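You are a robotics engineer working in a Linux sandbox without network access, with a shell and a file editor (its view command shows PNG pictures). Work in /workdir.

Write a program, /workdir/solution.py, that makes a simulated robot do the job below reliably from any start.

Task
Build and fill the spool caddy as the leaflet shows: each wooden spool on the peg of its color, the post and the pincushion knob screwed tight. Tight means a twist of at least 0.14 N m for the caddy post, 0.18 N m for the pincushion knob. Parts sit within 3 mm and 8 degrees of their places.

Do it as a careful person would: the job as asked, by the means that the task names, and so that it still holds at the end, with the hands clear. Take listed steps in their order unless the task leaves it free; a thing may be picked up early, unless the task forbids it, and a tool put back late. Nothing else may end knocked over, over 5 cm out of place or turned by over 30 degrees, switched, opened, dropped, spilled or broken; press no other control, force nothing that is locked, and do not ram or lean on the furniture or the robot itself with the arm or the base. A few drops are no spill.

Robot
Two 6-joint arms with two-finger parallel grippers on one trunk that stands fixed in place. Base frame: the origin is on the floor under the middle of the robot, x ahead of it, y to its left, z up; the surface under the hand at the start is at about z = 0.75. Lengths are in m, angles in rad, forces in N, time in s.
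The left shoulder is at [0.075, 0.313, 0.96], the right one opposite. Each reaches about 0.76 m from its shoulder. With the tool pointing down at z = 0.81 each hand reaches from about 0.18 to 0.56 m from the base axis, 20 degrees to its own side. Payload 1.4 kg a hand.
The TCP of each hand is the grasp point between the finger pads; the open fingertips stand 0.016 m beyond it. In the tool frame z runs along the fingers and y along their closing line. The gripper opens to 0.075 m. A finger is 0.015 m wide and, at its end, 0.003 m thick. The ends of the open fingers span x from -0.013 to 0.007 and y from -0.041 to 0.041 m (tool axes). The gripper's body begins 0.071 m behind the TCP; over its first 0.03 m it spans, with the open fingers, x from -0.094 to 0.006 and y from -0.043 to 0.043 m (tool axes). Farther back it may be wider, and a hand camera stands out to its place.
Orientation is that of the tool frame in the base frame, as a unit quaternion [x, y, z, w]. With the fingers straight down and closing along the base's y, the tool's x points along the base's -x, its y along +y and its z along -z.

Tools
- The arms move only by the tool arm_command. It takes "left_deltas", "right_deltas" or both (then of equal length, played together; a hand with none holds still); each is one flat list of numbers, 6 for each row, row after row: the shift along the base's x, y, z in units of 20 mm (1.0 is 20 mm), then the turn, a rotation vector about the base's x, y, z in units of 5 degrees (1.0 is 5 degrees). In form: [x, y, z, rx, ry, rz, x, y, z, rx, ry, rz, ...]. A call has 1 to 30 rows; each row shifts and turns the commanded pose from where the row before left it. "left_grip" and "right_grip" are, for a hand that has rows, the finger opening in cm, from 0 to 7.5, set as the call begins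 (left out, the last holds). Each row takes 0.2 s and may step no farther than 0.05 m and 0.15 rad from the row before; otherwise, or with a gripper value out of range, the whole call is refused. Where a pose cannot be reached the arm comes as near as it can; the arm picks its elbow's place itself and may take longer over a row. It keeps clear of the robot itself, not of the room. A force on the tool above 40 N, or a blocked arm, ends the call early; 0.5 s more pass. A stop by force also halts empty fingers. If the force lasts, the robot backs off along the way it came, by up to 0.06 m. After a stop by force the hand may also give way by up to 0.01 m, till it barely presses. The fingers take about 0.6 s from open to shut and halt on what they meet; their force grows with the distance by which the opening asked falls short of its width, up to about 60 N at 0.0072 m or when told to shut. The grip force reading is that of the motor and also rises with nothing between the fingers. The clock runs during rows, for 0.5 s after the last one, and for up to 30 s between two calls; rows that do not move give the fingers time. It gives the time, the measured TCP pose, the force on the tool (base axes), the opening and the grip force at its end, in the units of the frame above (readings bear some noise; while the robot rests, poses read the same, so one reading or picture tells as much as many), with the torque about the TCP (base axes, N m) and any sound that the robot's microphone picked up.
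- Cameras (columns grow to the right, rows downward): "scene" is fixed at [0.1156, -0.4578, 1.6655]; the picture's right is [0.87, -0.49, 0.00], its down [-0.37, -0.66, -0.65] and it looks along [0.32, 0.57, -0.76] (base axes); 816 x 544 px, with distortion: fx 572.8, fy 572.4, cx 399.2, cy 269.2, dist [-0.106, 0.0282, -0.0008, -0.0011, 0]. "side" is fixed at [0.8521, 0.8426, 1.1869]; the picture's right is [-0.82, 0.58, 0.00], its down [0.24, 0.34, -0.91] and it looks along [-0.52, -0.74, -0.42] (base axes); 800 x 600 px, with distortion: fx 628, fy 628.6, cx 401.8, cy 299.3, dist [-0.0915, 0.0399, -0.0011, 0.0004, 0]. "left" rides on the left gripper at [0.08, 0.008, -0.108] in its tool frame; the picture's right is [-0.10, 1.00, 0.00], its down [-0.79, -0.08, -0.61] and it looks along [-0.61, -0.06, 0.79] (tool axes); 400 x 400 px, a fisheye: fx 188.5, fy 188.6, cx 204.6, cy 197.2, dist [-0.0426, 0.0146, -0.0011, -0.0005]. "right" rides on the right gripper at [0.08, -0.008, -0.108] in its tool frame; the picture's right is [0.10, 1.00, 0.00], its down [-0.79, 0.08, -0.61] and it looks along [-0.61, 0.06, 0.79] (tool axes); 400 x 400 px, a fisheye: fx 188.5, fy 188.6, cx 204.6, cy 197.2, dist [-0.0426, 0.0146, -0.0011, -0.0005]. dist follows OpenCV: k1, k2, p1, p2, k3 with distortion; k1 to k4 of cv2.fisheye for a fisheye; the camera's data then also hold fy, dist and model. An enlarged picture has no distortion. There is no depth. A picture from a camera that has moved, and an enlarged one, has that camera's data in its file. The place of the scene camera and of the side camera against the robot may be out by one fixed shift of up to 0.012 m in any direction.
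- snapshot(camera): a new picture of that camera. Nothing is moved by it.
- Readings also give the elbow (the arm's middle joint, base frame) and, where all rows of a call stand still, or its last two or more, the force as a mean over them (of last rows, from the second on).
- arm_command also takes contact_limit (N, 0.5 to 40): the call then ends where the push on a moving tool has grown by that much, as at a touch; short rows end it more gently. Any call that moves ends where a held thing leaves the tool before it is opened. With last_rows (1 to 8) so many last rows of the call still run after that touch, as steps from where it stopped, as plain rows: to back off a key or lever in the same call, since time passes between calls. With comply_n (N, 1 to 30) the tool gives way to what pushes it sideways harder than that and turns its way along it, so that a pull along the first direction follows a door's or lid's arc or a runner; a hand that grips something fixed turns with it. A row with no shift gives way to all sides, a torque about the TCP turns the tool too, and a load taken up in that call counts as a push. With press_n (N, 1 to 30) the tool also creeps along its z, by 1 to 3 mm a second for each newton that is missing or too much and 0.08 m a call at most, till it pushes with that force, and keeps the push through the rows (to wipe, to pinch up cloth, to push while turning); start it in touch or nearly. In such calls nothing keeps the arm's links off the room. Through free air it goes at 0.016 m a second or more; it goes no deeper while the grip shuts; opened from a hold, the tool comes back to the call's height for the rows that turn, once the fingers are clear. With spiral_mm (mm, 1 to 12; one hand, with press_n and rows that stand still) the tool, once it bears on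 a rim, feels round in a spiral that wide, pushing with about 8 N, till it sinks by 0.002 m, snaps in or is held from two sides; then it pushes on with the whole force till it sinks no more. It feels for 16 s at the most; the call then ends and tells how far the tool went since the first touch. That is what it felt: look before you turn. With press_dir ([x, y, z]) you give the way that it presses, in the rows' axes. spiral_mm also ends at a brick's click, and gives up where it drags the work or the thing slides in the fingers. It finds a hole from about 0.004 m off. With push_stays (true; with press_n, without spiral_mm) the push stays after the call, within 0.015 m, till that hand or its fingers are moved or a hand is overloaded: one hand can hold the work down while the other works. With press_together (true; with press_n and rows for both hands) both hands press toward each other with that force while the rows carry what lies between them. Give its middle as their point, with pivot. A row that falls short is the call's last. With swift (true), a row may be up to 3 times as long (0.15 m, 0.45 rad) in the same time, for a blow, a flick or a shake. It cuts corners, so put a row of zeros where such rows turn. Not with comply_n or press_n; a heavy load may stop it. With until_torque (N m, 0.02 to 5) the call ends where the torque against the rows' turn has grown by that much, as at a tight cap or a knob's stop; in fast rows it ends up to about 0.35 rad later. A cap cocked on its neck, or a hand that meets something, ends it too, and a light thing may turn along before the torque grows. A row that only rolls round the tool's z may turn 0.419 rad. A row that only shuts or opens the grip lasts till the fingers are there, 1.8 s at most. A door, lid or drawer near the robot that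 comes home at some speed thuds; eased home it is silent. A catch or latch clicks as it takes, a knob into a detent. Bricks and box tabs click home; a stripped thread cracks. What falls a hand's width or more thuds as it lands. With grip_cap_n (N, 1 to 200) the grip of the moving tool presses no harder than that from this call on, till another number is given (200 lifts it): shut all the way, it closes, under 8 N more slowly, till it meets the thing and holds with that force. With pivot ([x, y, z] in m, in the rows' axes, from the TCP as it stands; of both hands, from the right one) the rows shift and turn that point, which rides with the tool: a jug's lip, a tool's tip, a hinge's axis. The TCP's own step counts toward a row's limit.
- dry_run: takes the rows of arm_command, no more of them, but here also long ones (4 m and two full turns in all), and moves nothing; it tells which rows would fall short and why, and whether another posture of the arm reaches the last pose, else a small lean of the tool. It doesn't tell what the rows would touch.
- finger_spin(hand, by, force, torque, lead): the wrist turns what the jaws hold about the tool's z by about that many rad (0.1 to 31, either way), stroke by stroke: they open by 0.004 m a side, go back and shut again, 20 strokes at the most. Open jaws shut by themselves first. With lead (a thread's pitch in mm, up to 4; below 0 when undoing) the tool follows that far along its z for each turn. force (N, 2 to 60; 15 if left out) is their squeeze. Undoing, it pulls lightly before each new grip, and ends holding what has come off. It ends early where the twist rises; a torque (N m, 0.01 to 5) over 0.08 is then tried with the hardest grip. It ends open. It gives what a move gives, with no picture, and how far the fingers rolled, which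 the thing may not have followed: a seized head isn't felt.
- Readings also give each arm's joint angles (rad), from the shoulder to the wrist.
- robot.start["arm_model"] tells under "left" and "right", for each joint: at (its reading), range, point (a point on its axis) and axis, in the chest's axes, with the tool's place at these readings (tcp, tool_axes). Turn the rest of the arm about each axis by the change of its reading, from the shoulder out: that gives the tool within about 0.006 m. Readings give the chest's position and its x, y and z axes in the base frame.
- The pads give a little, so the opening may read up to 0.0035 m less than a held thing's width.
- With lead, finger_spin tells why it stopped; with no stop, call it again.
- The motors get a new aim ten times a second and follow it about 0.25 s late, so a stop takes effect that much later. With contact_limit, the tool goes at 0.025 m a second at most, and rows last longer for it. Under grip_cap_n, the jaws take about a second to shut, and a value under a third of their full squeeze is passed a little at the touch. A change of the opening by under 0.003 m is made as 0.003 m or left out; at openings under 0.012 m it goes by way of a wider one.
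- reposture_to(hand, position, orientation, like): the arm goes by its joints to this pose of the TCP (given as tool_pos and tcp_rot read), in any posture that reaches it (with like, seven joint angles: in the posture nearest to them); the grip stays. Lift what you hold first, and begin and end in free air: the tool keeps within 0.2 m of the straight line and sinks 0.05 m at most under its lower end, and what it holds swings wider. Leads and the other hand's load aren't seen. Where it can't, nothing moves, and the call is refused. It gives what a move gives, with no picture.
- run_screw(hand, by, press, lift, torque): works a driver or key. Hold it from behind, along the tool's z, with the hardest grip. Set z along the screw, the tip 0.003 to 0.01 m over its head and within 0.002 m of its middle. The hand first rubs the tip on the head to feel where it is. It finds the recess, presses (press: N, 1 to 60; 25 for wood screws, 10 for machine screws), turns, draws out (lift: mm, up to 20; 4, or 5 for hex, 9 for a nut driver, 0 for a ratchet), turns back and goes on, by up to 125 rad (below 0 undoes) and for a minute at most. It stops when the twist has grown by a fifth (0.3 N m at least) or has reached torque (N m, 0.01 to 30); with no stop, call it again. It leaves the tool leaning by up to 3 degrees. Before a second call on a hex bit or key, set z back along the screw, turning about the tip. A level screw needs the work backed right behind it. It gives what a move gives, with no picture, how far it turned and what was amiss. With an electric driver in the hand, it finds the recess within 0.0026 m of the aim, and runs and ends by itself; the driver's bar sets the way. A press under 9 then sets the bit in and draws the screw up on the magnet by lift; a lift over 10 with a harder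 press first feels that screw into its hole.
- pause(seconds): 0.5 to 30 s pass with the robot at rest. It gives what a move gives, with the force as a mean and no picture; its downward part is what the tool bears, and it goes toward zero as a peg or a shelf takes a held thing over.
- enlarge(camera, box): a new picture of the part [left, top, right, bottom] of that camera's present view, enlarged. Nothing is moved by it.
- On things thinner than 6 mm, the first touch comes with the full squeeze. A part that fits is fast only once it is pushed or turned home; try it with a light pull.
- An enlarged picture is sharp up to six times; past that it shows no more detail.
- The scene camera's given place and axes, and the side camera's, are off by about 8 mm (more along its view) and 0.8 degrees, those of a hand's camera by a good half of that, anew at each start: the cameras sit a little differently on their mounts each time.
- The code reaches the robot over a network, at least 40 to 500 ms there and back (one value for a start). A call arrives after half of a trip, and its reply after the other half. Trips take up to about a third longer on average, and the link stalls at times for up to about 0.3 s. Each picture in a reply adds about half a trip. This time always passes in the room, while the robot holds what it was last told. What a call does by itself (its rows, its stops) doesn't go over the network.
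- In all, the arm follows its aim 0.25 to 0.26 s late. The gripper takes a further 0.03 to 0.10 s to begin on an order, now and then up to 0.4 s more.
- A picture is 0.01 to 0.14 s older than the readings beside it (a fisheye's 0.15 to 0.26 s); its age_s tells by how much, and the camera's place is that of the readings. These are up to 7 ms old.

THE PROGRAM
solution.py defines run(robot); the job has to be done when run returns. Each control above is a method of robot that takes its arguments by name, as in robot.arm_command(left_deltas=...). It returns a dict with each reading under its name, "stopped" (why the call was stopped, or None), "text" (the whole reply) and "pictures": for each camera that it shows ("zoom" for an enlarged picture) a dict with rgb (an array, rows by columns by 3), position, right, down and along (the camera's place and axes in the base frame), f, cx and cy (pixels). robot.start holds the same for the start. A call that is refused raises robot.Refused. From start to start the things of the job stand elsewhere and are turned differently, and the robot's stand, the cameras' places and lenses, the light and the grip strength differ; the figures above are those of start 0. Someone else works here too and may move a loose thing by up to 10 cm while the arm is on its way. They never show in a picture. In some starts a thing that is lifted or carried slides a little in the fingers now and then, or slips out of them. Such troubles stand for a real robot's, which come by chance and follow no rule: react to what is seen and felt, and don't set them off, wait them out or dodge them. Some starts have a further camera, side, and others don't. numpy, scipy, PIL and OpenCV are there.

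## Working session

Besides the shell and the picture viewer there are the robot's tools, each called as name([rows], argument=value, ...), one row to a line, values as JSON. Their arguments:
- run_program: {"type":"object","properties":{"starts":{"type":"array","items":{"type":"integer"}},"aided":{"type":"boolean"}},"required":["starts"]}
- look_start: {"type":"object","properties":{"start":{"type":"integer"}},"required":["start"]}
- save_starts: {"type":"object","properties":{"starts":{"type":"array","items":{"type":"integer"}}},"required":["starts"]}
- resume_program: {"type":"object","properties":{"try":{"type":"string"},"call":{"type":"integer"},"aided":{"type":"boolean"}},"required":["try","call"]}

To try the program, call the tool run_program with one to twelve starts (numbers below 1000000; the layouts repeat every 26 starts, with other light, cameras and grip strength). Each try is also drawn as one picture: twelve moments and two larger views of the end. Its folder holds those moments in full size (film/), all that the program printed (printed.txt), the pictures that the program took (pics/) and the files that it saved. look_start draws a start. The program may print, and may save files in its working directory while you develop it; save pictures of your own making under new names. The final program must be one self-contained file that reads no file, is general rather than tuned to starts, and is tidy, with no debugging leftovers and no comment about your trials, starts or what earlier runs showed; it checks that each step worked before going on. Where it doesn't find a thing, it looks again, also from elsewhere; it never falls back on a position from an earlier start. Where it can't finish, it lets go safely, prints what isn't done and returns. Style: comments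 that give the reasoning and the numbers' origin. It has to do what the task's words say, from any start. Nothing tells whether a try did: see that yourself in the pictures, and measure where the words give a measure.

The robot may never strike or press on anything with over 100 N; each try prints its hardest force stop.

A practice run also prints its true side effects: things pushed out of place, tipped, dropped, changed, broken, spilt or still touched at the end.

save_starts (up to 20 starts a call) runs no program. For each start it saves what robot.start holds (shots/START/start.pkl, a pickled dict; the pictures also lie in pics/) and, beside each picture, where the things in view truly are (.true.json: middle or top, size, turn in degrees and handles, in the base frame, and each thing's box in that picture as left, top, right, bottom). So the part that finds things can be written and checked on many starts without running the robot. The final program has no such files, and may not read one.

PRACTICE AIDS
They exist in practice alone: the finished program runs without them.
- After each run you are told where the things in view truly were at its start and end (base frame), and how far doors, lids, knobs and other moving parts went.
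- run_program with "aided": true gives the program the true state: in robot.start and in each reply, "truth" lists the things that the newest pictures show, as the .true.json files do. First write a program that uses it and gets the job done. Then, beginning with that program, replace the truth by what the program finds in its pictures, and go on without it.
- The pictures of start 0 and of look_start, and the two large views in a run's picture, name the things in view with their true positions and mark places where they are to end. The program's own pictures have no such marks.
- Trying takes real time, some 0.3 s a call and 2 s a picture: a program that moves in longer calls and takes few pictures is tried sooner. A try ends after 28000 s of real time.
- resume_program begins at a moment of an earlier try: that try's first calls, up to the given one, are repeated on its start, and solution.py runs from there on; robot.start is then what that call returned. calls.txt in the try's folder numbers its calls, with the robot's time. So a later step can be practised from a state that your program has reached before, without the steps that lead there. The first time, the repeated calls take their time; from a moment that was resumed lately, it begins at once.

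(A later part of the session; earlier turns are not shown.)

```bash
cd /workdir && cat src/50_rig.py src/55_world.py src/45_calibration.py
```

```text
# ---------------------------------------------------------------------------------------------
# The robot as a whole: moving and taking pictures.
# ---------------------------------------------------------------------------------------------

def raw_pixels(lens, slopes):
    """Where rays with these slopes (x/z, y/z) fall in a camera's own, distorted picture."""
    r = np.maximum(length(slopes), 1e-9)[:, None]
    k = lens.get('dist', np.zeros(2))
    angle = np.arctan(r) if lens.get('model') == 'fisheye' else np.minimum(r, 1.2)
    return slopes / r * angle * (1 + k[0] * angle ** 2 + k[1] * angle ** 4) * lens['f'] + [lens['cx'], lens['cy']]


class Rig:
    def __init__(self, robot):
        self.robot = robot
        self.arms = [Arm(name, robot.start) for name in ('left', 'right')]
        self.lenses = robot.start['pictures']
        self.fixed = {name: camera_pose(lens) for name, lens in self.lenses.items() if name in ('scene', 'side')}
        self.cameras = [name for name in ('scene', 'left', 'right', 'side') if name in self.lenses]

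    def call(self, tool, **arguments):
        try:
            reply = getattr(self.robot, tool)(**arguments)
        except self.robot.Refused as refusal:
            raise Trouble(f'{tool} was refused: {refusal}') from refusal
        for arm in self.arms:
            arm.note(reply)
        return reply

    def send(self, arm, commands, grip=None):
        rows = arm.rows(commands)
        if grip is not None:
            arm.grip = float(np.clip(grip, 0, WIDEST))
        for part in np.array_split(rows, (len(rows) + 29) // 30):
            order = {arm.name + '_deltas': part.ravel().tolist()}
            if grip is not None:
                order[arm.name + '_grip'], grip = 100 * arm.grip, None
            reply = self.call('arm_command', **order)
            if reply['stopped'] or 'out of reach' in reply['text']:
                self.regain(arm)
                if reply['stopped'] or np.abs(rows).max() > 0.05:       # an arm that was only to stay put is still in its place
                    raise Trouble(f"the {arm.name} arm was stopped: {reply['stopped'] or 'it cannot go on that way'}")

    def move(self, arm, goals=None, grip=None, settle=2):
        """Runs the arm through these goals and rests for settle rows; grip is the opening (m) from the start on."""
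        commands = arm.led(np.array([arm.goal] if goals is None else goals))
        self.send(arm, commands + commands[-1:] * settle, grip)

    def jog(self, arm, change, rows=1):
        """Moves only the joints that are to change. All are left at ease, so that friction holds them."""
        way = np.sign(change)
        goal = arm.q + change + (way - arm.way) * np.abs(way) * PLAY
        pushes = np.linspace(goal - change, goal, rows + 1)[1:] + lead(goal, way)
        self.fumble(arm, [*pushes, pushes[-1], pushes[-1], goal + lead(goal, 0)])

    def wiggle(self, arm, point, force):
        """Presses straight down at a riding point, while a side push of a third of that goes once round.

        A bore that friction holds on its peg's chamfer, or jams lower down, slides home under this.
        """
        around = heading_of(arm.mount - point) + np.arange(8) // 2 * np.pi / 2
        pushes = force * np.r_[[-UP], 0.37 * np.c_[np.cos(around), np.sin(around), 0 * around] - UP, [-UP, -UP]]
        sinking = lead(arm.q, np.array([0, 1, 1, 0.5, 0, 0]))
        self.fumble(arm, [arm.pushing(arm.q, point, push) + sinking for push in pushes])
        self.jog(arm, np.zeros(6))

    def fumble(self, arm, commands):
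        """Sends commands that move the joints so little that only the readings tell how the gears then bear."""
        before = arm.q
        self.send(arm, commands)
        arm.way = np.clip(arm.way + (arm.q - before) / PLAY, -1, 1)
        arm.goal = arm.now

    def regain(self, arm):
        """Rows count from the last command, which is in doubt after a stop; so give a known one, within the joints' ranges."""
        arm.goal, arm.told = arm.now, arm.read(arm.q)
        # An elbow that is too straight is bent with shoulder and wrist going along, so that the hand keeps its height.
        q = arm.q + max(JOINT_LOW[2] - arm.q[2], 0) * np.array([0, -0.5, 1, -0.5, 0, 0])
        for lift in 0.005, 0.03:
            with suppress(Trouble):
                T = shift(z=lift) @ arm.read(np.clip(q, JOINT_LOW, JOINT_HIGH))
                self.call('reposture_to', hand=arm.name, position=T[:3, 3].tolist(), orientation=Rotation.from_matrix(T[:3, :3]).as_quat().tolist())
                arm.goal, arm.told = arm.now, T
                return

    def arrive(self, arm, q, before=(), grip=None):
        """Goes through the goals in before and comes to rest at q, by the lead-in."""
        via = q + LEAD_IN
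        self.move(arm, [*before, *arm.sweep(via, before[-1] if len(before) else None), via, *np.linspace(via, q, 4)[1:]], grip)

    def cameras_from(self, arm):
        """All cameras, this arm's first."""
        return sorted(self.cameras, key=lambda name: name != arm.name)

    def camera(self, name):
        return self.fixed[name] if name in self.fixed else next(arm.tool @ arm.camera for arm in self.arms if arm.name == name)

    def enlarge(self, name, T, points):
        """An enlarged picture that holds these points, from the camera now at T."""
        local = carry(inverse(T), points)
        slopes = np.clip(local[:, :2] / np.maximum(local[:, 2:], 0.02), -1.3, 1.3)
        (x0, y0), (x1, y1) = slopes.min(0), slopes.max(0)
        corners = raw_pixels(self.lenses[name], np.array([(x0, y0), (x0, y1), (x1, y0), (x1, y1)]))
        size = np.array(self.lenses[name]['rgb'].shape[1::-1])
        low = np.clip([corners[:2, 0].max(), corners[::2, 1].max()], 0, size)
        high = np.clip([corners[2:, 0].min(), corners[1::2, 1].min()], 0, size)
        half = np.maximum(high - low, size / 5.5) / 2       # past six times a picture only gets blurred
        middle = np.clip((low + high) / 2, half, size - half)
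        box = [int(round(edge)) for edge in np.r_[middle - half, middle + half]]
        return self.robot.enlarge(camera=name, box=box)['pictures']['zoom']

    def look(self, name, points):
        """An enlarged view of these points."""
        picture = self.enlarge(name, self.camera(name), points)
        for arm in self.arms:
            if arm.name == name:
                # The picture's pose is a finer and later reading of the joints than the last reply.
                arm.q = joints_for(camera_pose(picture) @ inverse(arm.camera_read), arm.mount)
        return self.masked(name, picture, points.mean(0))

    def masked(self, name, picture, point):
        """A view from the camera as it now stands, with the arms masked where they are in front of point."""
        view = View(picture, self.camera(name))
        for arm in self.arms:
            for piece in arm.hulls()[:2] if arm.name == name else arm.hulls():
                depths = (piece - view.eye) @ view.T[:3, 2]
                if arm.name == name:
                    view.cover(piece, 3)
                elif depths.min() > 0.02 and length(piece - view.eye).min() < length(point - view.eye):
                    view.cover(piece, int(2 * MM * view.scale(point)) + 1)
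        return view


# ---------------------------------------------------------------------------------------------
# What is known about the table and the things on it.
# ---------------------------------------------------------------------------------------------

@dataclass(eq=False)
class Seat:
    """Where a part belongs on its host: the pose there, and how far up the peg reaches from that."""
    host: 'Thing'
    T: np.ndarray
    peg: float
    leeway: float = 0.0     # how far outward of it whole moves aim, so as not to brush what stands inward

    @property
    def pose(self):
        return self.host.T @ self.T

    @property
    def aside(self):
        return self.leeway * unit((self.pose - self.host.T)[:3, 3] * [1, 1, 0])


@dataclass(eq=False)
class Thing:
    kind: Kind
    seats: list = ()            # the seats that it may take
    T: np.ndarray = None        # None while it is not known where it is
    seat: Seat = None           # the seat that it has taken
    thread: float = 0.0         # how high a threaded part rests until it is screwed down
    press: float = 0.0          # the push (N) under which it is tightened
    tight: bool = False

    @property
    def middle(self):
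        return self.kind.shape.middle(self.T)

    @property
    def done(self):
        return self.seat is not None and (self.tight or not self.thread)


def distances(points, solid):
    """Signed distances to a cylinder (pose, (radius, half height)) or a box (pose, three half sides)."""
    T, half = solid
    local = np.abs((points - T[:3, 3]) @ T[:3, :3])
    if len(half) == 2:
        local = np.stack([np.hypot(local[..., 0], local[..., 1]), local[..., 2]], -1)
    return length(np.maximum(local - half, 0)) + np.minimum((local - half).max(-1), 0)


def gaps(poses, balls, solids, within):
    """For each pose of a body made of balls, its gap to each solid; within for those that are farther."""
    clusters = balls.reshape(-1, 8, 4)
    middles = clusters[..., :3].mean(1)
    reach = (length(clusters[..., :3] - middles[:, None]) + clusters[..., 3]).max(1)
    middles = carry(poses, middles)
    found = np.full((len(poses), len(solids)), within)
    for k, solid in enumerate(solids):
        i, j = np.nonzero(distances(middles, solid) - reach < within)
        if len(i):
            np.minimum.at(found[:, k], i, (distances(carry(poses[i], clusters[j, :, :3]), solid) - clusters[j, :, 3]).min(1))
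    return found


def solids_of(kind, T):
    return [(T @ shift(x, y, (low + high) / 2), (r, (high - low) / 2)) for x, y, r, low, high in np.array(kind.bulk) * MM]


def balls_of(kind, T):
    """A part as rings of balls, in the frame that T is given in."""
    bulk = np.array(kind.bulk) * MM
    piece, level, around = grid(np.arange(len(bulk)), [0, 0.5, 1], np.arange(8) * np.pi / 4)
    x, y, r, low, high = bulk[piece].T
    return np.c_[carry(T, np.c_[x + 0.9 * r * np.cos(around), y + 0.9 * r * np.sin(around), low + level * (high - low)]), 0.1 * r]


class World:
    def __init__(self):
        self.base = base = Thing(BASE_KIND)
        # The base slips on the table at about 0.2 N m, and 0.055 N m later for each newton on it. Turned
        # until it slips under these pushes, either thread gets about 0.35 N m, twice what is asked.
        self.post = Thing(POST_KIND, [Seat(base, shift(z=0.02), 0.0138)], thread=0.003, press=3.0)
        self.tier = tier = Thing(TIER_KIND, [Seat(base, shift(z=0.0997), 0.0299)])
        self.knob = Thing(KNOB_KIND, [Seat(tier, shift(z=0.0177), 0.0122)], thread=0.006, press=2.0)
        spools = [Thing(SPOOL_KINDS[colour], [Seat(base, shift(*PEGS[colour] * MM, 0.0201), 0.0293)])
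                  for colour in ('green', 'yellow', 'orange', 'red', 'white', 'purple', 'blue')]
        # A bobbin on its pin is 6 mm from the knob, and a whole move may stray by as much.
        pins = [Seat(tier, shift(*pin * MM, 0.0068), 0.014, leeway=0.005) for pin in PINS]
        # In the order of the leaflet's steps.
        self.parts = [self.post, *spools, tier, self.knob, *[Thing(BOBBIN_KIND, pins[:3]) for _ in range(3)], Thing(THIMBLE_KIND, pins[3:])]
        self.boards, self.leaflet = [], None

    def things(self, *without):
        return [thing for thing in (self.base, *self.parts) if thing.T is not None and thing not in without]

    def shapes(self, *without):
        return [(thing.kind.shape, thing.T) for thing in self.things(*without)]

    def missing(self, kind):
        """A part of this kind whose place is not known, or None."""
        return next((part for part in self.parts if part.kind is kind and part.T is None), None)

    def loose(self, near, radius):
        """The parts not yet seated that are within radius of near, nearest first."""
        parts = sorted((part for part in self.parts if part.T is not None and not part.seat), key=lambda part: length(part.middle - near))
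        return [part for part in parts if length(part.middle - near) < radius]

    def caddy(self):
        """The shape of the caddy as far as it is built."""
        parts = self.riding(self.base)
        return Shape(*[body for part in parts for body in part.kind.shape.moved(*(inverse(self.base.T) @ part.T)[:3, 3] / MM)])

    def free_seats(self, part):
        return [seat for seat in part.seats if not any(other.seat is seat for other in self.parts)]

    def ready_for(self, part):
        """Whether what the part rests on is in place."""
        below = self.post if part is self.tier else part.seats[0].host
        return below is self.base or below.done

    def riding(self, host):
        """The host and all that is seated on it."""
        return [host] + [rider for part in self.parts if part.seat and part.seat.host is host for rider in self.riding(part)]

    def follow(self, host, T):
        """Takes in that the base or the tier is now at T; the tier turns on its own, but shifts with the base."""
        move, spin = pose(position=(T - host.T)[:3, 3] * [1, 1, 0]), about(host.T[:3, 3], turn(2, yaw_of(T) - yaw_of(host.T)))
        for thing in self.riding(self.base):
            thing.T = move @ (spin if thing in self.riding(host) else np.eye(4)) @ thing.T

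    def ground(self, points):
        """Height of the table, board or base under these points."""
        heights = np.full(points.shape[:-1], TABLE)
        for board, half in self.boards:
            heights[np.abs((points - board[:3, 3]) @ board[:3, :2]).max(-1) < half] = TABLE + BOARD_HEIGHT
        heights[length((points - self.base.T[:3, 3])[..., :2]) < 0.084] = TABLE + 0.02
        return heights

    def solids(self, *without):
        """All that a hand has to miss. Tops count 1 mm low, since a fingertip may graze them."""
        solids = [(shift(z=TABLE - 0.501), (2.0, 2.0, 0.5)),
                  (shift(z=TABLE), (0.15, 0.5, 0.24)),      # the beam that the arms stand on
                  (shift(y=1.2), (2.0, 0.5, 2.0)), (shift(y=-1.2), (2.0, 0.5, 2.0))]        # furniture beside the table
        solids += [(shift(0.06, y, TABLE), (0.15, 0.105)) for y in (-0.3, 0.3)]        # the robot keeps its hands this far from its shoulders
        for board, half in self.boards:
            solids.append((board, (half, half, BOARD_HEIGHT - MM)))
            # The pins are too small to be told from afar, so all four sides are taken to have them.
            solids += [(board @ turn(2, side * np.pi / 2) @ pin, (0.003, 0.006)) for side in range(4) for pin in BOARD_PINS if half > 0.1]
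        if self.leaflet is not None:
            solids.append((self.leaflet @ SHEET @ shift(z=-0.01), SHEET_HALF + [0.002, 0.002, 0.011]))
            solids.append((self.leaflet @ SHEET @ shift(z=-0.1), (0.15, 0.16, 0.1)))        # its props
        return solids + [solid for thing in self.things(*without) for solid in solids_of(thing.kind, thing.T)]

    def settled(self, kind, T, eye):
        """A part's measured pose, put right by what is known: it stands straight and on the ground."""
        shape, axis = kind.shape, T[:3, 2] * (-1 if kind.either_end and T[2, 2] < 0 else 1)
        tilt, middle = np.arccos(np.clip(axis[2], -1, 1)), shape.middle(T)
        T = shape.placed(middle, yaw_of(T)) if tilt < 7 * DEG else shape.placed(middle, heading_of(axis), tilt)
        rims, (distance, height) = carry(T, shape.rims), (length(eye - middle), (eye - middle)[2])
        # One picture tells the distance to about 1 % from close by and 4 % from a metre off, and a camera's
        # height is known to 1.5 mm. Each gives way in its measure.
        unsure = (0.006 + 0.03 * distance) * height
        share = unsure ** 2 / (unsure ** 2 + (1.5 * MM) ** 2)
        for ground in self.ground(rims), self.ground(middle):
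            above = (rims[:, 2] - ground).min()
            if abs(above) < 3 * MM + 0.04 * height:
                along = lowered(pose(position=middle), eye, above)[:3, 3] - middle
                return pose(position=share * along - (1 - share) * above * UP) @ T
        return T


def place_camera(arm, views):
    """Finds the camera's true place on the hand from (view, outline) of the fingers at several openings."""
    guess, _ = slide(*views[-1], np.eye(4), 0.014)
    fit = Fit(views, guess, doubt(0.005, 0.007), reaches=(14, 10, 8, 6, 4, 3, 2, 2))
    if fit.support < 0.4:
        raise Trouble(f'the {arm.name} fingers are not to be made out')
    arm.camera = inverse(fit.T) @ arm.camera_read


def calibrate(arms, sightings, base):
    """Sets the arms' errors such that all sightings of the base agree, and gives its pose.

    For each arm, a sighting holds its joints, the base's pose from the camera, and a weight.
    """
    sightings = [[np.array(column) for column in zip(*own)] for own in sightings]
    cameras = [arm.camera for arm in arms]
    # Likely sizes of the unknowns, in mm and mrad.
    size = 1e-3 * np.r_[25, 25, 2, 20, np.tile(np.r_[     # the base: x, y, z, yaw; then for each arm:
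        12, 15, 12, 50, 40, 60,             # offsets
        0, 0.4, 0.7, 1.5, 4, 1,             # sag, for each N m
        0.3, 0.3, 0.3, 5, 5, 5,             # the camera's place, beyond what the fingers showed
        8, 4, 4, 5, 8, 0], 2)]              # the arm's stand, which leans back by about 20 mrad

    def adopt(x):
        x = x * size
        for arm, own, camera in zip(arms, x[4:].reshape(2, 4, 6), cameras):
            arm.offset, arm.sag = own[0], USUAL_SAG + own[1]
            arm.camera = inverse(nudged(np.eye(4), own[2])) @ camera
            arm.askew = nudged(pose(position=arm.mount) @ turn(1, -0.02), own[3]) @ pose(position=-arm.mount)
        return shift(*(base[:3, 3] + x[:3])) @ turn(2, yaw_of(base) + x[3])

    def misfit(x):
        T = adopt(x)
        errors = [(weight @ between(arm.true(q) @ arm.camera @ seen, T)[..., None]).ravel()
                  for arm, (q, seen, weight) in zip(arms, sightings)]
        return np.concatenate(errors + [x])

    rough = least_squares(misfit, np.zeros(len(size))).x
    return adopt(least_squares(misfit, rough, loss='soft_l1', f_scale=2.0).x)
```

```bash
cd /workdir && cat src/70_job.py
```

```text
# ---------------------------------------------------------------------------------------------
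# The job.
# ---------------------------------------------------------------------------------------------

SQUEEZE = 0.009     # asking for this much less than a part's width gives the full grip
GAP = 0.007         # a part is lined up this far above the tip of its peg
ENTERED = 0.004     # a part whose foot reads this far below the tip is on; on the chamfer it reads 3 mm at most
PITCH = 0.001       # of both threads
# How closely a correction has to meet the wanted shift (m) and turn (rad): tilt matters less than place.
EXACT = np.array([1e-4, 1e-4, 1e-4, 0.01, 0.01, 0.01])


def misplacement(part, T, target):
    """The step from the part's pose T to target. Only the tier's yaw counts, and that by quarter turns."""
    yaw = wrap(yaw_of(target) - yaw_of(T), np.pi / 2) if part.kind is TIER_KIND else 0.0
    return np.r_[target[:3, 3] - T[:3, 3], np.cross(T[:3, 2], UP)[:2], yaw]


class Job:
    def __init__(self, robot):
        self.rig, self.world = Rig(robot), World()
        self.planner = Planner(self.world, self.rig.arms)
        self.lookout = Lookout(self.rig, self.world, self.planner)
        self.surveyed = False
        self.anchor = None      # where the caddy is to stay
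        self.carried = None     # the step whose part is in a hand
        self.upset = False      # whether something went wrong and has not been cleared up

    # Small moves.

    def hover(self, grasp):
        self.lookout.park(*(arm for arm in self.rig.arms if arm is not grasp.arm))
        self.lookout.go(grasp.arm, grasp.arm.solve(shift(z=HOVER) @ grasp.tool), grip=grasp.opening)

    def descend(self, arm, tool):
        q = arm.solve(tool)
        self.rig.arrive(arm, q, arm.line(arm.true(q + LEAD_IN), 0.06))

    def rise(self, arm, by=HOVER, speed=0.06):
        self.rig.move(arm, arm.line(shift(z=by) @ arm.true(arm.goal), speed))

    def let_go(self, grasp):
        self.carried = None
        self.rig.move(grasp.arm, grip=grasp.width + LET_GO)
        self.rise(grasp.arm)

    # Taking a part and putting it somewhere.

    def take(self, step):
        """Picks the step's part up. False if a close look shows that the step has to be planned anew."""
        part, arm, before = step.part, step.grasp.arm, step.part.T
        self.hover(step.grasp)
        self.lookout.review(self.world.loose(part.middle, 0.22), self.rig.cameras_from(arm))
        step.grasp = grasp = self.planner.adjusted(part, step.grasp, before)
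        if not grasp:
            return False
        self.descend(arm, grasp.tool)
        if (arm.tool - grasp.tool)[2, 3] > 0.005:
            raise Trouble(f'the hand does not get down to the {part.kind.name}')
        self.rig.move(arm, grip=grasp.width - SQUEEZE)
        if not arm.holding:
            self.lookout.forget(part)
            raise Trouble(f'the fingers missed the {part.kind.name}')
        # Along the pads the part sits off by as much as the hand did; across them it was centred.
        grasp.held = pose(position=(inverse(arm.tool) @ grasp.tool)[:3, 3] * [1, 0, 1]) @ grasp.held
        self.carried = step
        self.rise(arm)
        grasp.held = self.lookout.in_hand(arm, part, grasp.held)
        return True

    def bring(self, step):
        """Carries the part to just above its goal. It may slide on the way, and the plan then follows."""
        part, grasp, arm = step.part, step.grasp, step.grasp.arm
        yaws = HEADINGS if tilt_of(step.goal) < 15 * DEG else np.array([0, -10, 10]) * DEG
        for _ in range(3):
            plan = self.planner.carrying(part, [grasp], step.goal, step.seat, yaws, slack=0.003)
            if not plan:
                break
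            above = pose(position=step.seat.aside + (step.seat.peg + 0.014) * UP if step.seat else 0.03 * UP) @ plan.goal
            self.lookout.go(arm, arm.solve(above @ inverse(grasp.held)), (part, grasp.held))
            planned, grasp.held = grasp.held, self.lookout.in_hand(arm, part, grasp.held)
            if length((planned - grasp.held)[:3, 3]) < 0.005 and length((planned - grasp.held)[:3, 2]) < 6 * DEG:
                step.goal = plan.goal
                return
        raise Trouble(f'the {part.kind.name} sits badly in the hand')

    def set_down(self, step):
        """Sets the part on the ground, aiming a millimetre low so that it does not drop."""
        self.descend(step.grasp.arm, shift(z=-MM) @ step.goal @ inverse(step.grasp.held))
        step.part.T = step.goal
        self.let_go(step.grasp)

    def line_up(self, step):
        """Brings the part roughly over its peg. Gives its pose on the peg's tip, by this arm's own reckoning."""
        part, seat, grasp, arm = step.part, step.seat, step.grasp, step.grasp.arm
        exact = EXACT * [1, 1, 1, 1, 1, 1 if part.kind is TIER_KIND else 100]
        for tries in range(7):
            T, held = self.lookout.gauge(arm, part, seat, grasp.held) if arm.holding else (None, None)
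            if T is None:
                raise Trouble(f'the {part.kind.name} is not to be seen in the hand')
            grasp.held, move, slant = held, misplacement(part, T, shift(z=seat.peg) @ seat.pose), arm.slant(grasp.foot)
            top, miss, tilt = nudged(arm.tool @ held, move), length(move[:3] - move[2] * slant), length(move[3:])
            if length(move[:3]) > 0.04 or tilt > 15 * DEG:
                break
            if miss > 0.012 or tilt > (1.5 + tries / 3) * DEG:
                move[:3] += GAP * slant + seat.aside
                self.rig.arrive(arm, arm.now + arm.share(grasp.foot, move, exact))
            elif miss > (2.5 + tries / 2) * MM:
                self.aim(grasp, top)
            else:
                return top
        raise Trouble(f'the {part.kind.name} cannot be lined up with its peg')

    def aim(self, grasp, target):
        """Brings the held part to 4 mm over the pose target, such that the shoulder alone would sink it there.

        Whole moves scatter by 2 mm, but a bore finds its peg only from 1.5 mm off. So single joints are
        jogged till the readings show the aim right.
        """
        arm, upright = grasp.arm, target @ inverse(grasp.held)
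        effect, slant = arm.motion(arm.now, grasp.foot), arm.slant(grasp.foot)
        tilting = 0.012     # a degree of tilt is as bad as 0.2 mm of miss
        rates = np.c_[(effect[:, :3] - effect[:, 2:3] * slant)[:, :2], tilting * effect[:, 3:5]]
        for tries in range(7):
            off = grasp.foot - target[:3, 3]
            miss = (off - off[2] * slant)[:2]
            change = arm.trim(np.r_[miss, tilting * between(upright, arm.tool)[3:5]], rates) * (length(miss) > (0.4 + 0.1 * tries) * MM)
            excess = off[2] + change @ effect[:, 2] - 4 * MM
            change[1] = -excess / effect[1, 2] * (abs(excess) > 2 * MM)
            if not change.any():
                break
            self.rig.jog(arm, change, 1 + int(abs(excess) / 0.008))

    def sink(self, grasp, target, farther):
        """Aims, then lets the shoulder sink the held part to the pose target and so much farther."""
        self.aim(grasp, target)
        by = grasp.foot[2] - target[2, 3] + farther
        self.rig.jog(grasp.arm, -by * np.eye(6)[1] / grasp.arm.motion(grasp.arm.now, grasp.foot)[1, 2], 2)

    def enter(self, grasp, top):
        """Threads the part onto the peg, on whose tip it has the pose top, and tells whether it went on."""
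        self.sink(grasp, top, 0.005)
        for force in 3.5, 5.0:
            if top[2, 3] - grasp.foot[2] < ENTERED:
                self.rig.wiggle(grasp.arm, grasp.foot, force)
        return top[2, 3] - grasp.foot[2] > ENTERED

    def thread_on(self, step):
        """Gets the part onto the tip of its peg. Gives the tool's pose for the part pushed home."""
        part, seat, grasp, arm = step.part, step.seat, step.grasp, step.grasp.arm
        # The foot swings toward the shoulder as it sinks, so it is aimed a little beyond the peg. That is
        # also the way in which the cameras are least sure, so later tries aim farther and nearer.
        for beyond in np.array([0.6, 0.6, 1.8, -0.6, 0.6]) * MM:
            top = self.line_up(step)
            if self.enter(grasp, pose(position=beyond * unit((top[:3, 3] - arm.mount) * [1, 1, 0])) @ top):
                return shift(z=part.thread - seat.peg - MM) @ top @ inverse(grasp.held)
            above = pose(position=GAP * arm.slant(grasp.foot) + seat.aside) @ top
            self.rig.arrive(arm, arm.solve(above @ inverse(grasp.held)), arm.line(shift(z=GAP) @ arm.tool))
        raise Trouble(f'the {part.kind.name} does not go onto its peg')

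    def put_on(self, step):
        part, seat, grasp, arm = step.part, step.seat, step.grasp, step.grasp.arm
        if part.kind is THIMBLE_KIND:
            # Its mouth is three times as wide as its pin, so nothing but the aim puts it in its place.
            self.sink(grasp, shift(z=-seat.peg) @ self.line_up(step), 0.002)
            part.seat, part.T = seat, seat.pose
        else:
            home = self.thread_on(step)
            # Whatever happens now, the part stays: pulled off, it may jam and take the caddy along.
            self.carried, part.seat, part.T = None, seat, shift(z=part.thread) @ seat.pose
            self.rig.move(arm, arm.line(home, 0.03))
            if (arm.tool - home)[2, 3] > 4 * MM:
                self.rig.wiggle(arm, grasp.foot, 3.5)
        self.let_go(grasp)
        self.inspect(arm, part)

    def inspect(self, arm, part):
        """Makes sure that a part which was let go sits on its seat."""
        seat = part.seat
        T, _ = self.lookout.gauge(arm, part, seat)
        if T is None:
            self.lookout.park(arm)
            sits = self.lookout.confirm(part, self.rig.cameras)
        else:
            # A part that is this near is round its peg; only the wide thimble has room to be off its place there.
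            off = misplacement(part, T, shift(z=part.thread) @ seat.pose)
            sits = length(off[:3]) < (2.5 if part.kind is THIMBLE_KIND else 5) * MM and length(off[3:]) < 6 * DEG
        if not sits:
            part.seat, part.T = None, T
            raise Trouble(f'the {part.kind.name} does not sit right')
        part.T = seat.pose if T is None else seat.pose @ turn(2, -off[5])

    # Turning, clockwise only: that is what tightens, so turning the caddy undoes nothing.

    def reach_for(self, part):
        """Puts the open fingers round a seated part. Gives the grasp and how far a stroke from it can go."""
        for _ in range(3):
            (grasp, sweep), before = self.planner.turning(part), part.middle
            self.hover(grasp)
            self.lookout.locate_caddy(self.rig.cameras_from(grasp.arm))
            if length(part.middle - before) < 0.008:
                if self.anchor is None or length((part.middle - self.anchor)[:2]) > 0.045:      # so far only someone else moves it
                    self.anchor = part.middle
                grasp.tool = pose(position=part.middle - before) @ grasp.tool
                self.descend(grasp.arm, grasp.tool)
                return grasp, sweep
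        raise Trouble('the caddy does not stay in one place')

    def stroke(self, grasp, angle, press=0.0):
        """Grips, turns, lets go and comes back. Gives how far the caddy turned along."""
        arm, base = grasp.arm, self.world.base
        off = (base.T - grasp.tool @ PAD)[:3, 3] * [1, 1, 0]
        if length(off) > 0.02:
            raise Trouble('the caddy has shifted')
        if length(off) > 0.003:
            grasp.tool = pose(position=off) @ grasp.tool
            self.rig.move(arm, arm.line(grasp.tool))
        centre, shares = (grasp.tool @ PAD)[:3, 3], np.linspace(0, 1, int(angle / 0.11) + 2)
        arc = about(centre, turn(2, -angle * shares)) @ grasp.tool
        # The hand's arc is not quite round and drags the caddy by some 5 mm. So each stroke draws it back toward its place.
        draw = (self.anchor - centre) * [1, 1, 0]
        forth = arm.solve(pose(position=shares[:, None] * unit(draw) * min(length(draw), 0.01)) @ arc)
        self.rig.move(arm, grip=grasp.width - SQUEEZE, settle=1)
        if not arm.holding:
            raise Trouble('the fingers missed what they were to turn')
        self.rig.move(arm, [*(arm.pushing(q, centre, -press * UP) for q in (forth[0], *forth, forth[-1])), forth[-1]], settle=0)
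        moved = pose(position=((arm.tool @ PAD)[:3, 3] - centre) * [1, 1, 0])
        grasp.tool = moved @ grasp.tool
        self.rig.move(arm, grip=grasp.opening, settle=1)
        self.rig.move(arm, arm.solve(moved @ arc[::-1]), settle=1)
        yaw = yaw_of(base.T)
        self.lookout.locate_caddy(self.rig.cameras_from(arm), angle)
        return wrap(yaw - yaw_of(base.T))

    def screw(self, part):
        """Turns the part until the whole caddy turns with it, though it is pressed onto the table."""
        grasp, sweep = self.reach_for(part)
        needed = 2 * np.pi * part.thread / PITCH
        for turned in np.arange(0, 2 * needed, sweep):
            if self.stroke(grasp, sweep, part.press) > 25 * DEG:
                break
            # Long past the thread's length it is the fingers that slip, at about 0.3 N m or more. If the caddy
            # follows them once it is not pressed, that shows that the thread is home.
            if turned > 1.35 * needed and self.stroke(grasp, sweep) > 25 * DEG:
                self.stroke(grasp, sweep, part.press)
                break
        else:
            raise Trouble(f'the {part.kind.name} does not get tight')
        self.rise(grasp.arm)
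        T, _ = self.lookout.gauge(grasp.arm, part, part.seat)
        if T is not None and (T - part.seat.pose)[2, 3] > 1.5 * MM:
            raise Trouble(f'the {part.kind.name} binds before it is down')
        part.tight = True

    def turn_caddy(self, angle):
        grasp, sweep = self.reach_for(self.world.knob if self.world.knob.tight else self.world.post)
        while angle > 8 * DEG:
            # The hand's give and the slip of the pads lose about 4 degrees a stroke.
            turned = self.stroke(grasp, min(angle + 4 * DEG, sweep))
            if turned < 3 * DEG:
                raise Trouble('the caddy does not turn')
            angle -= turned
        self.rise(grasp.arm)

    # The whole.

    def install(self, part):
        """Takes a part to its seat in as many steps as that needs."""
        for steps in range(8):
            if part.seat:
                return part.done or self.screw(part)
            if part.T is None:
                self.lookout.hunt(part)
            # With each step taken, a more awkward move is accepted rather than yet another step.
            step = self.planner.next_step(part, 4 + steps) or self.planner.slack and self.planner.clearing(part)
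            if not step:
                raise Trouble(f'no hand can get at the {part.kind.name}')
            if step.spin:
                self.turn_caddy(step.spin)
                continue
            self.planner.barred.append(step.grasp.tool)     # where it stays if something goes wrong
            if self.take(step):
                self.bring(step)
                self.put_on(step) if step.seat else self.set_down(step)
            self.planner.barred.pop()
        raise Trouble(f'the {part.kind.name} does not get any nearer to its seat')

    def unload(self):
        """Sets down what a hand still holds after a mishap: on a free spot, or else where it was taken."""
        step, grasp, arm = self.carried, self.carried.grasp, self.carried.grasp.arm
        self.rig.move(arm)
        if not arm.holding:
            step.part.T, self.carried = None, None
            return
        self.rise(arm, 0.035)
        with suppress(Trouble):
            self.lookout.locate_caddy(self.rig.cameras)
            grasp.held = self.lookout.in_hand(arm, step.part, grasp.held)
        self.carried = self.planner.aside(step.part, [grasp], self.world.base.middle) or Step(step.part, grasp, grasp.tool @ grasp.held, 0.0)
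        self.lookout.go(arm, arm.solve(shift(z=0.03) @ self.carried.goal @ inverse(grasp.held)), (step.part, grasp.held))
        self.set_down(self.carried)

    def recover(self):
        """Gets the hands empty and clear, and takes stock."""
        if self.carried:
            self.unload()
        for arm in self.rig.arms:
            if arm.tool[2, 3] < TABLE + 0.2:
                if arm.holding:
                    self.rig.move(arm, grip=arm.opening + 0.004 + LET_GO)
                self.rise(arm)
        self.lookout.park(*self.rig.arms)
        if self.surveyed:
            self.lookout.locate_caddy(self.rig.cameras, np.pi / 2)
            self.lookout.review(self.world.loose(self.world.base.middle, np.inf), self.rig.cameras)
        self.upset = False

    def persist(self, task, *arguments, attempts=8):
        """Tries a task till it works, clearing up in between and planning a little differently each time."""
        for attempt in range(attempts):
            self.planner.whim, self.planner.slack = 0.4 * min(attempt, 4), 0.002 * min(attempt, 4)
            try:
                if self.upset:
                    self.recover()
                task(*arguments)
                return True
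            except Trouble as trouble:
                print(f'Setback: {trouble}.')
                self.upset = True
        return False

    def turn_back(self, yaw):
        """Turns the caddy on till it faces as it did."""
        angle = (yaw_of(self.world.base.T) - yaw) % (2 * np.pi)
        if abs(wrap(angle)) > 20 * DEG:
            self.turn_caddy(angle)

    def run(self):
        world = self.world
        self.surveyed = self.persist(self.lookout.survey, attempts=3)
        if self.surveyed:
            yaw = yaw_of(world.base.T)
            # A second round makes up for what went wrong in the first, or was upset later.
            for _ in range(2):
                for part in world.parts:
                    if not part.done and world.ready_for(part):
                        self.persist(self.install, part)
                if world.knob.tight:
                    self.persist(self.turn_back, yaw)
                self.persist(self.check, attempts=2)
                if all(part.done for part in world.parts):
                    break
        undone = [part.kind.name for part in world.parts if not part.done]
        print('Not done: ' + ', '.join(undone) + '.' if undone else 'The caddy is built and filled.')

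    def check(self):
        """With the hands clear, makes sure that all that only sits on its peg is still there."""
        self.recover()
        for part in self.world.parts:
            if part.seat and not part.thread and part is not self.world.tier and not self.lookout.confirm(part, self.rig.cameras):
                part.seat, part.T = None, None


def run(robot):
    Job(robot).run()
```

```bash
cd /workdir && cat src/65_lookout.py; cat t47.py; cat t34.py; cat sy
```

```text
# ---------------------------------------------------------------------------------------------
# Keeping the world up to date: the first survey, searching, and checking on what is known.
# ---------------------------------------------------------------------------------------------

# The parts are laid out within 0.46 m of the base and may be moved by 0.1 m; what looks like one farther
# off is other people's. The table within the arms' reach is searched in patches, each enlarged on its own.
SCATTER, REACH = 0.58, 0.79
PATCHES, PATCH_HALF = np.stack(grid([0.33, 0.63], [0.0, -0.3, 0.3, -0.58, 0.58], [TABLE]), -1), 0.18


class Lookout:
    def __init__(self, rig, world, planner):
        self.rig, self.world, self.planner = rig, world, planner
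        self.mirages = []       # (kind, place) of sightings that did not hold up from close by

    def go(self, arm, q, load=None, grip=None, floor=None):
        """Brings the arm exactly to the joints q by a clear way."""
        arm.grip = arm.grip if grip is None else grip
        self.rig.arrive(arm, q, self.planner.route(arm, arm.true(q + LEAD_IN), load, floor), grip=grip)

    def park(self, *arms, floor=None):
        for arm in arms:
            if np.abs(arm.goal - arm.home).max() > 0.02:
                self.rig.move(arm, self.planner.route(arm, arm.true(arm.home), floor=floor))

    def screened(self, view, point):
        """The view with the leaflet masked, if that stands between the camera and this point."""
        leaflet = self.world.leaflet
        if leaflet is not None and carry(inverse(leaflet @ SHEET), np.array([view.eye, point]))[:, 2].prod() < 0:
            view.cover(carry(leaflet @ SHEET, SQUARE * (SHEET_HALF + [0.008, 0.008, 0])))
        return view

    def look(self, name, points):
        return self.screened(self.rig.look(name, points), points.mean(0))

    def in_sight(self, name, points, others=()):
        """The share of these points that a camera would show, told without taking a picture."""
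        view = self.screened(self.rig.masked(name, self.rig.lenses[name], points.mean(0)), points.mean(0))
        return (view.shows(view.project(points)) & ~in_front(view.eye, points, others)).mean()

    # The first survey.

    def survey(self):
        rig, world = self.rig, self.world
        for arm in rig.arms:
            rig.regain(arm)
        self.park(*rig.arms)
        self.spot_base()
        self.overview()
        rough = world.base.T
        sightings = [self.watch_base(arm) for arm in rig.arms]
        for name in rig.fixed:
            view, fit = self.sight_base(name)
            if fit and length(view.project(carry(fit.T, BASE.rims)) - view.project(carry(rough, BASE.rims))).mean() > 2 * MM * view.scale(rough[:3, 3]):
                raise Trouble('the base was moved while the arms took their bearings from it')
        world.base.T = on_table(calibrate(rig.arms, sightings, rough))
        rig.fixed = {name: world.base.T @ inverse(rough) @ T for name, T in rig.fixed.items()}
        self.overview()
        self.search()

    def sight_base(self, name):
        base = self.world.base.T[:3, 3]
        view = self.look(name, ball(base, 0.125))
        return view, find_base(view, base, 0.07)

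    def spot_base(self):
        """Finds the base roughly, anywhere on the table."""
        middle = np.array([0.5, 0.0, TABLE])
        for name in self.rig.cameras:
            self.world.base.T = ring_of_colours(self.rig.look(name, ball(middle, 0.42)), middle, 0.42, TABLE + 0.02)
            if self.world.base.T is not None:
                view, fit = self.sight_base(name)
                if fit:
                    self.world.base.T = on_table(lowered(fit.T, view.eye, fit.T[2, 3] - TABLE))
                    return
        raise Trouble('the caddy base is not to be seen')

    def overview(self):
        """Sets the cameras right by the base, and finds the leaflet and the boards."""
        world, base, views = self.world, self.world.base.T, []
        world.leaflet = None
        for name in self.rig.cameras:
            _, fit = self.sight_base(name)
            if fit:
                views.append(self.rig.look(name, ball(base[:3, 3] + 0.05 * UP, 0.42)))
                views[-1].T = base @ inverse(fit.T) @ views[-1].T
                if name in self.rig.fixed:
                    self.rig.fixed[name] = views[-1].T
        world.leaflet = find_leaflet(views, base) if views else None
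        if world.leaflet is None:
            raise Trouble('the leaflet, which the arms have to miss, is not to be made out')
        for view in views:
            view.cover(carry(world.leaflet, LEAFLET.outlines[0]))
        world.boards = find_boards(views, base)

    def watch_base(self, arm):
        """Sightings of the base from nine stands; on the way the camera is shown the fingers."""
        sightings, fingers = [], []
        for i, q in enumerate(self.planner.stands(arm, 9)):
            self.go(arm, q, grip={1: 0.06, 3: 0.02, 5: 0.04}.get(i, WIDEST), floor=TABLE + 0.115)
            if arm.grip < WIDEST:
                points = np.vstack([*both_fingers(FINGER + 0.004 * UP, arm.opening + 0.024), ball(0.017 * UP, 0.022)])
                view = View(self.rig.enlarge(arm.name, arm.camera_read, points), arm.camera_read)
                fingers.append((view, Outline(*both_fingers(FINGER, arm.opening))))
            view, fit = self.sight_base(arm.name)
            if fit:
                # Beyond the picture's own doubt the joints scatter by about half a millimetre.
                spread = np.linalg.inv(fit.information) + np.linalg.inv(doubt(0.5 * MM, 0.002))
                sightings.append((arm.now, inverse(view.T) @ fit.T, np.linalg.cholesky(np.linalg.inv(spread)).T))
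        self.park(arm, floor=TABLE + 0.115)
        if len(sightings) < 5:
            raise Trouble(f'the {arm.name} camera does not see the base')
        place_camera(arm, fingers)
        return sightings

    # Loose parts.

    def search(self, names=None, thorough=False):
        """Looks for all parts whose place is not known; a thorough search begins with the top of the caddy."""
        world, doubtful = self.world, []
        tops = ((world.base, 0.02), (world.base, 0.06), (world.tier, 0.007)) if thorough else ()
        patches = [(host, host.T[:3, 3] + top * UP, host.kind.shape.radius) for host, top in tops if host.T is not None]
        patches += [(None, centre, PATCH_HALF) for centre in PATCHES]
        for name in names or self.rig.cameras:
            kinds, tried = dict.fromkeys(part.kind for part in world.parts if part.T is None), []
            found = [sighting for patch in patches if kinds for sighting in self.scan(name, kinds, *patch)]
            for _, kind, place, host in sorted(found, key=lambda sighting: (sighting[3] is None, -sighting[0])):
                eye = self.rig.camera(name)[:3, 3]
                known = in_front(eye, lowered(pose(position=place), eye, 0.017)[None, :3, 3], world.shapes(host))[0]
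                if known or not world.missing(kind) or any(other is kind and length(spot - place) < 0.015 for other, spot in tried):
                    continue
                tried.append((kind, place))
                view = self.look(name, ball(place, 1.4 * kind.shape.span + 0.02))
                fit = recognise(view, kind, place, 0.012 + 0.4 * kind.shape.span, world.shapes())
                if fit:
                    # A fit to a scrap of a part, or to a few pixels, proves little.
                    shown = self.in_sight(name, carry(fit.T, kind.shape.rims), world.shapes())
                    rating, T = fit.support * min(1, shown / 0.7, fit.seen / 35) - kind.support, world.settled(kind, fit.T, view.eye)
                    if rating > SURE:
                        world.missing(kind).T = T
                    else:
                        doubtful.append((rating, kind, T))
        # Weak fits count only where no camera has found anything better.
        for rating, kind, T in sorted(doubtful, key=lambda sighting: -sighting[0]):
            middle = kind.shape.middle(T)
            mirage = any(other is kind and length(spot - middle) < 0.03 for other, spot in self.mirages)
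            if rating > -0.1 and world.missing(kind) and not mirage and not world.loose(middle, 0.015):
                world.missing(kind).T = T

    def forget(self, part):
        """Takes in that a part is not where it seemed to be."""
        self.mirages.append((part.kind, part.middle))
        part.T = None

    def scan(self, name, kinds, host, centre, half):
        """Sightings on one patch of the table, or of a host's top: (clearness, kind, place, host)."""
        points = centre + half * np.stack(grid([-1, 0, 1], [-1, 0, 1], [0]), -1)
        if self.in_sight(name, points) < 0.2:
            return []
        view = self.look(name, points)
        # The leaflet's pictures would pass for parts; but real ones may lean on its lowest 5 cm.
        view.cover(carry(self.world.leaflet @ SHEET @ shift(x=0.025), SHEET_CORNERS * [5 / 6, 1, 1]))
        for thing in self.world.things(host):
            if thing.middle[2] > centre[2]:
                view.cover(carry(thing.T, thing.kind.shape.rims))
        return [(clearness, kind, place, host) for kind in kinds for clearness, place in sightings(view, kind, centre, half)
                if length(place - self.world.base.middle) < SCATTER and place[0] > 0.17
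                and min(length((place - arm.mount)[:2]) for arm in self.rig.arms) < REACH]

    def hunt(self, part):
        """Searches till the part is found: from home, then from stands all round the base."""
        self.park(*self.rig.arms)
        self.search(thorough=True)
        for arm in self.rig.arms:
            for q in self.planner.stands(arm, 4) if part.T is None else ():
                if part.T is None:
                    self.go(arm, q, floor=TABLE + 0.115)
                    self.search([arm.name], thorough=True)
            self.park(arm)
        if part.T is None:
            self.mirages.clear()
            raise Trouble(f'the {part.kind.name} is not to be found')

    def confirm(self, part, names):
        """Measures a part anew with the first of these cameras that shows it. False if it has gone."""
        kind, others, missed = part.kind, self.world.shapes(part), False
        for name in names:
            if self.in_sight(name, carry(part.T, kind.shape.rims), others) < 0.6:
                continue
            view = self.look(name, kind.shape.around(part.T, 0.025))
            fit = refit(view, kind, part.T, 0.006 if part.seat else 0.012, others)
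            if not part.seat and not (fit and fit.support > kind.support + 0.15):
                # It may be nearer or farther off than was thought, and so of another size in the picture, or have tumbled.
                T, _ = slide(view, kind.shape, part.T, 0.015, others)
                fit = best_fit(fit, refit(view, kind, lowered(T, view.eye, (T - part.T)[2, 3]), 0.006, others),
                               recognise(view, kind, part.middle, 0.025, others))
            if fit:
                # A camera that is far off does not improve on what is known, unless the part has moved.
                T = self.world.settled(kind, fit.T, view.eye)
                if not part.seat and (length(part.middle - view.eye) < 0.35 or length(kind.shape.middle(T) - part.middle) > 0.008):
                    part.T = T
                return True
            missed = True
        return not missed

    def review(self, parts, names):
        """Checks on these loose parts, which someone may have moved, and looks for any that have gone."""
        gone = [part for part in parts if not self.confirm(part, names)]
        for part in gone:
            self.forget(part)
        if gone:
            self.search()

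    # The caddy, and parts on their way to it.

    def locate_caddy(self, names, turned=0.0):
        """Measures the caddy anew; it may have been turned clockwise by up to so much, or moved by someone."""
        world, shape = self.world, self.world.caddy()
        for radius, yaws in (0.015, np.arange(12, -13 - turned / DEG, -4)), (0.13, np.arange(0, 360, 8)):
            for name in sorted(names, key=lambda name: radius > 0.1 and name not in self.rig.fixed):
                base = world.base.T
                if self.in_sight(name, carry(base, BASE.rims)) < 0.4:
                    continue
                view = self.look(name, np.r_[ball(base[:3, 3], 0.09 + radius), base[None, :3, 3] + shape.height * UP])
                for reach, turns in (radius, yaws), (0.012, np.arange(-6, 7, 3)):
                    base, _ = max((slide(view, shape, base @ turn(2, yaw * DEG), reach) for yaw in turns), key=lambda trial: trial[1])
                    base = lowered(base, view.eye, base[2, 3] - TABLE)
                fit = Fit([(view, shape)], base, doubt(0.005, (0.012, 0.012, 0.05)))
                if fit.support > 0.4 and coloured(view, shape, fit.T, PEG_COLOURS[:-1]):
                    world.follow(world.base, fit.T)
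                    return
        raise Trouble('the caddy is not to be made out')

    def in_hand(self, arm, part, held):
        """The pose in the tool frame of a part that should be at held."""
        T, others = arm.tool @ held, self.world.shapes(part)
        if arm.holding and in_front(self.rig.camera(arm.name)[:3, 3], carry(T, part.kind.shape.rims), others).mean() > 0.3:
            return held     # something is in the way, so the fingers' word has to do
        fit = arm.holding and refit_held(self.look(arm.name, part.kind.shape.around(T, 0.012)), part.kind, T, arm.tool, others)
        if not fit:
            raise Trouble(f'the {part.kind.name} is not to be seen in the hand')
        return inverse(arm.tool) @ fit.T

    def gauge(self, arm, part, seat, held=None):
        """The part's pose measured against its host, and its pose in the hand if it is held; None if it is not there.

        Part and host are seen in the same pictures, so the arm's errors drop out. The hand's camera is
        weak on distance; cameras that look from other sides make up for that.
        """
        world, host, kind = self.world, seat.host, part.kind
        shape = TIER_WITH_STUD if host is world.tier else BASE_WITH_POST if world.post.tight else BASE
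        others = world.shapes(part, host, world.post if world.post.tight else None)
        T = part.T if held is None else arm.tool @ held
        points = np.r_[kind.shape.around(T, 0.008), ball(seat.pose[:3, 3] + seat.peg * UP, 0.045), ball(host.T[:3, 3], 0.045)]
        view = self.look(arm.name, points)
        T = part.T if held is None else arm.tool @ held
        correction = register(view, shape, host.T, 0.012, others + [(kind.shape, T)])
        if correction is None:
            raise Trouble(f'the {host.kind.name} is not where it was')
        tool, around = correction @ arm.tool, others + [(shape, host.T)]
        fit = refit(view, kind, part.T, 4 * MM, around, HAND_SHADE) if held is None else refit_held(view, kind, tool @ held, tool, around)
        if not fit:
            return None, None
        sights = [(view, kind.shape)]
        for name in self.rig.cameras_from(arm)[1:]:
            if self.in_sight(name, carry(fit.T, kind.shape.rims), others) > 0.3 and self.in_sight(name, carry(host.T, shape.rims)) > 0.3:
                view = self.look(name, np.r_[points, host.kind.shape.around(host.T, 0.0)])
                if register(view, shape, host.T, 0.008, others + [(kind.shape, fit.T)]) is not None:
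                    sights.append((view, kind.shape))
        T = Fit(sights, fit.T, doubt(0.003, 0.06), around, reaches=(4, 3, 2, 2)).T
        relative = inverse(host.T) @ T
        world.follow(host, inverse(correction) @ host.T)
        return host.T @ relative, inverse(tool) @ T
# texts of calls that fell short
import pickle,sys,re,numpy as np
from lib import *
np.set_printoptions(precision=2,suppress=True,linewidth=200)
def log(run):
    f=open('runs/%s/log.pkl'%run,'rb')
    while 1:
        try: yield pickle.load(f)
        except EOFError: return
if __name__=='__main__':
  for run in sys.argv[1:]:
    prev=None
    for n,(name,k,r) in enumerate(log(run)):
        if 'refused' in r: print(run,n,'REFUSED',r['refused'][:150]); continue
        if n and (r.get('stopped') or 'out of reach' in r.get('text','')):
            a='left' if 'left_deltas' in k else 'right'
            print(run[9:],n,len(k.get(a+'_deltas',[]))//6,'rows',np.array(prev[a+'_tool_pos']),'->',np.array(r[a+'_tool_pos']),np.array(r[a+'_joint angles']),r['text'].split('\n')[0][:230])
        if 'left_tool_pos' in r: prev=r
from replay import *
import glob,re,pickle,os
from lib import *
np.set_printoptions(precision=3,suppress=True,linewidth=200)
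ok=[];bad=[]
for d in sorted(glob.glob('runs/02[4-7]_start*')):
    if not os.path.exists(d+'/log.pkl'): continue
    for n,(name,k,r) in enumerate(load(d)):
        if name!='arm_command' or 'refused' in r: continue
        for a,sd in (('left',1),('right',-1)):
            if a+'_deltas' not in k: continue
            T=pose(Rotation.from_quat(r[a+'_tcp_rot']).as_matrix(),r[a+'_tool_pos']); m=np.array([0.06,0.3*sd,0.96])
            cam=(T@np.r_[0.08,0,-0.108,1])[:3]; q=joints_for(T,m)
            row=(d[5:],n,a,T[:3,3]*[1,sd,1],cam*[1,sd,1],round(length((cam-m)[:2]),3),q.round(2))
            mm=re.search(r'out of reach[^\n]*',r['text'])
            if mm: print(*row,mm.group(0)[60:130])
            elif cam[0]<0.2 and cam[2]<0.95: ok.append(row)
for row in sorted(ok,key=lambda r:r[5])[:8]: print('ok',*row)
for row in sorted(ok,key=lambda r:r[4][0])[:8]: print('ok',*row)
#!/bin/bash
# sy run start from to : compact log between two call numbers
grep -v "overview\|calib\|STATE" runs/$1_start$2/say.txt | sed 's/  */ /g; s/\[ /[/g; s/ \]/]/g; s/ cpu [0-9.]*//; s/ dheld.*//' | awk -v a=$3 -v b=$4 '{n=substr($1,2)+0; if(n>=a&&n<=b)print}' | cut -c1-${5:-130}
```

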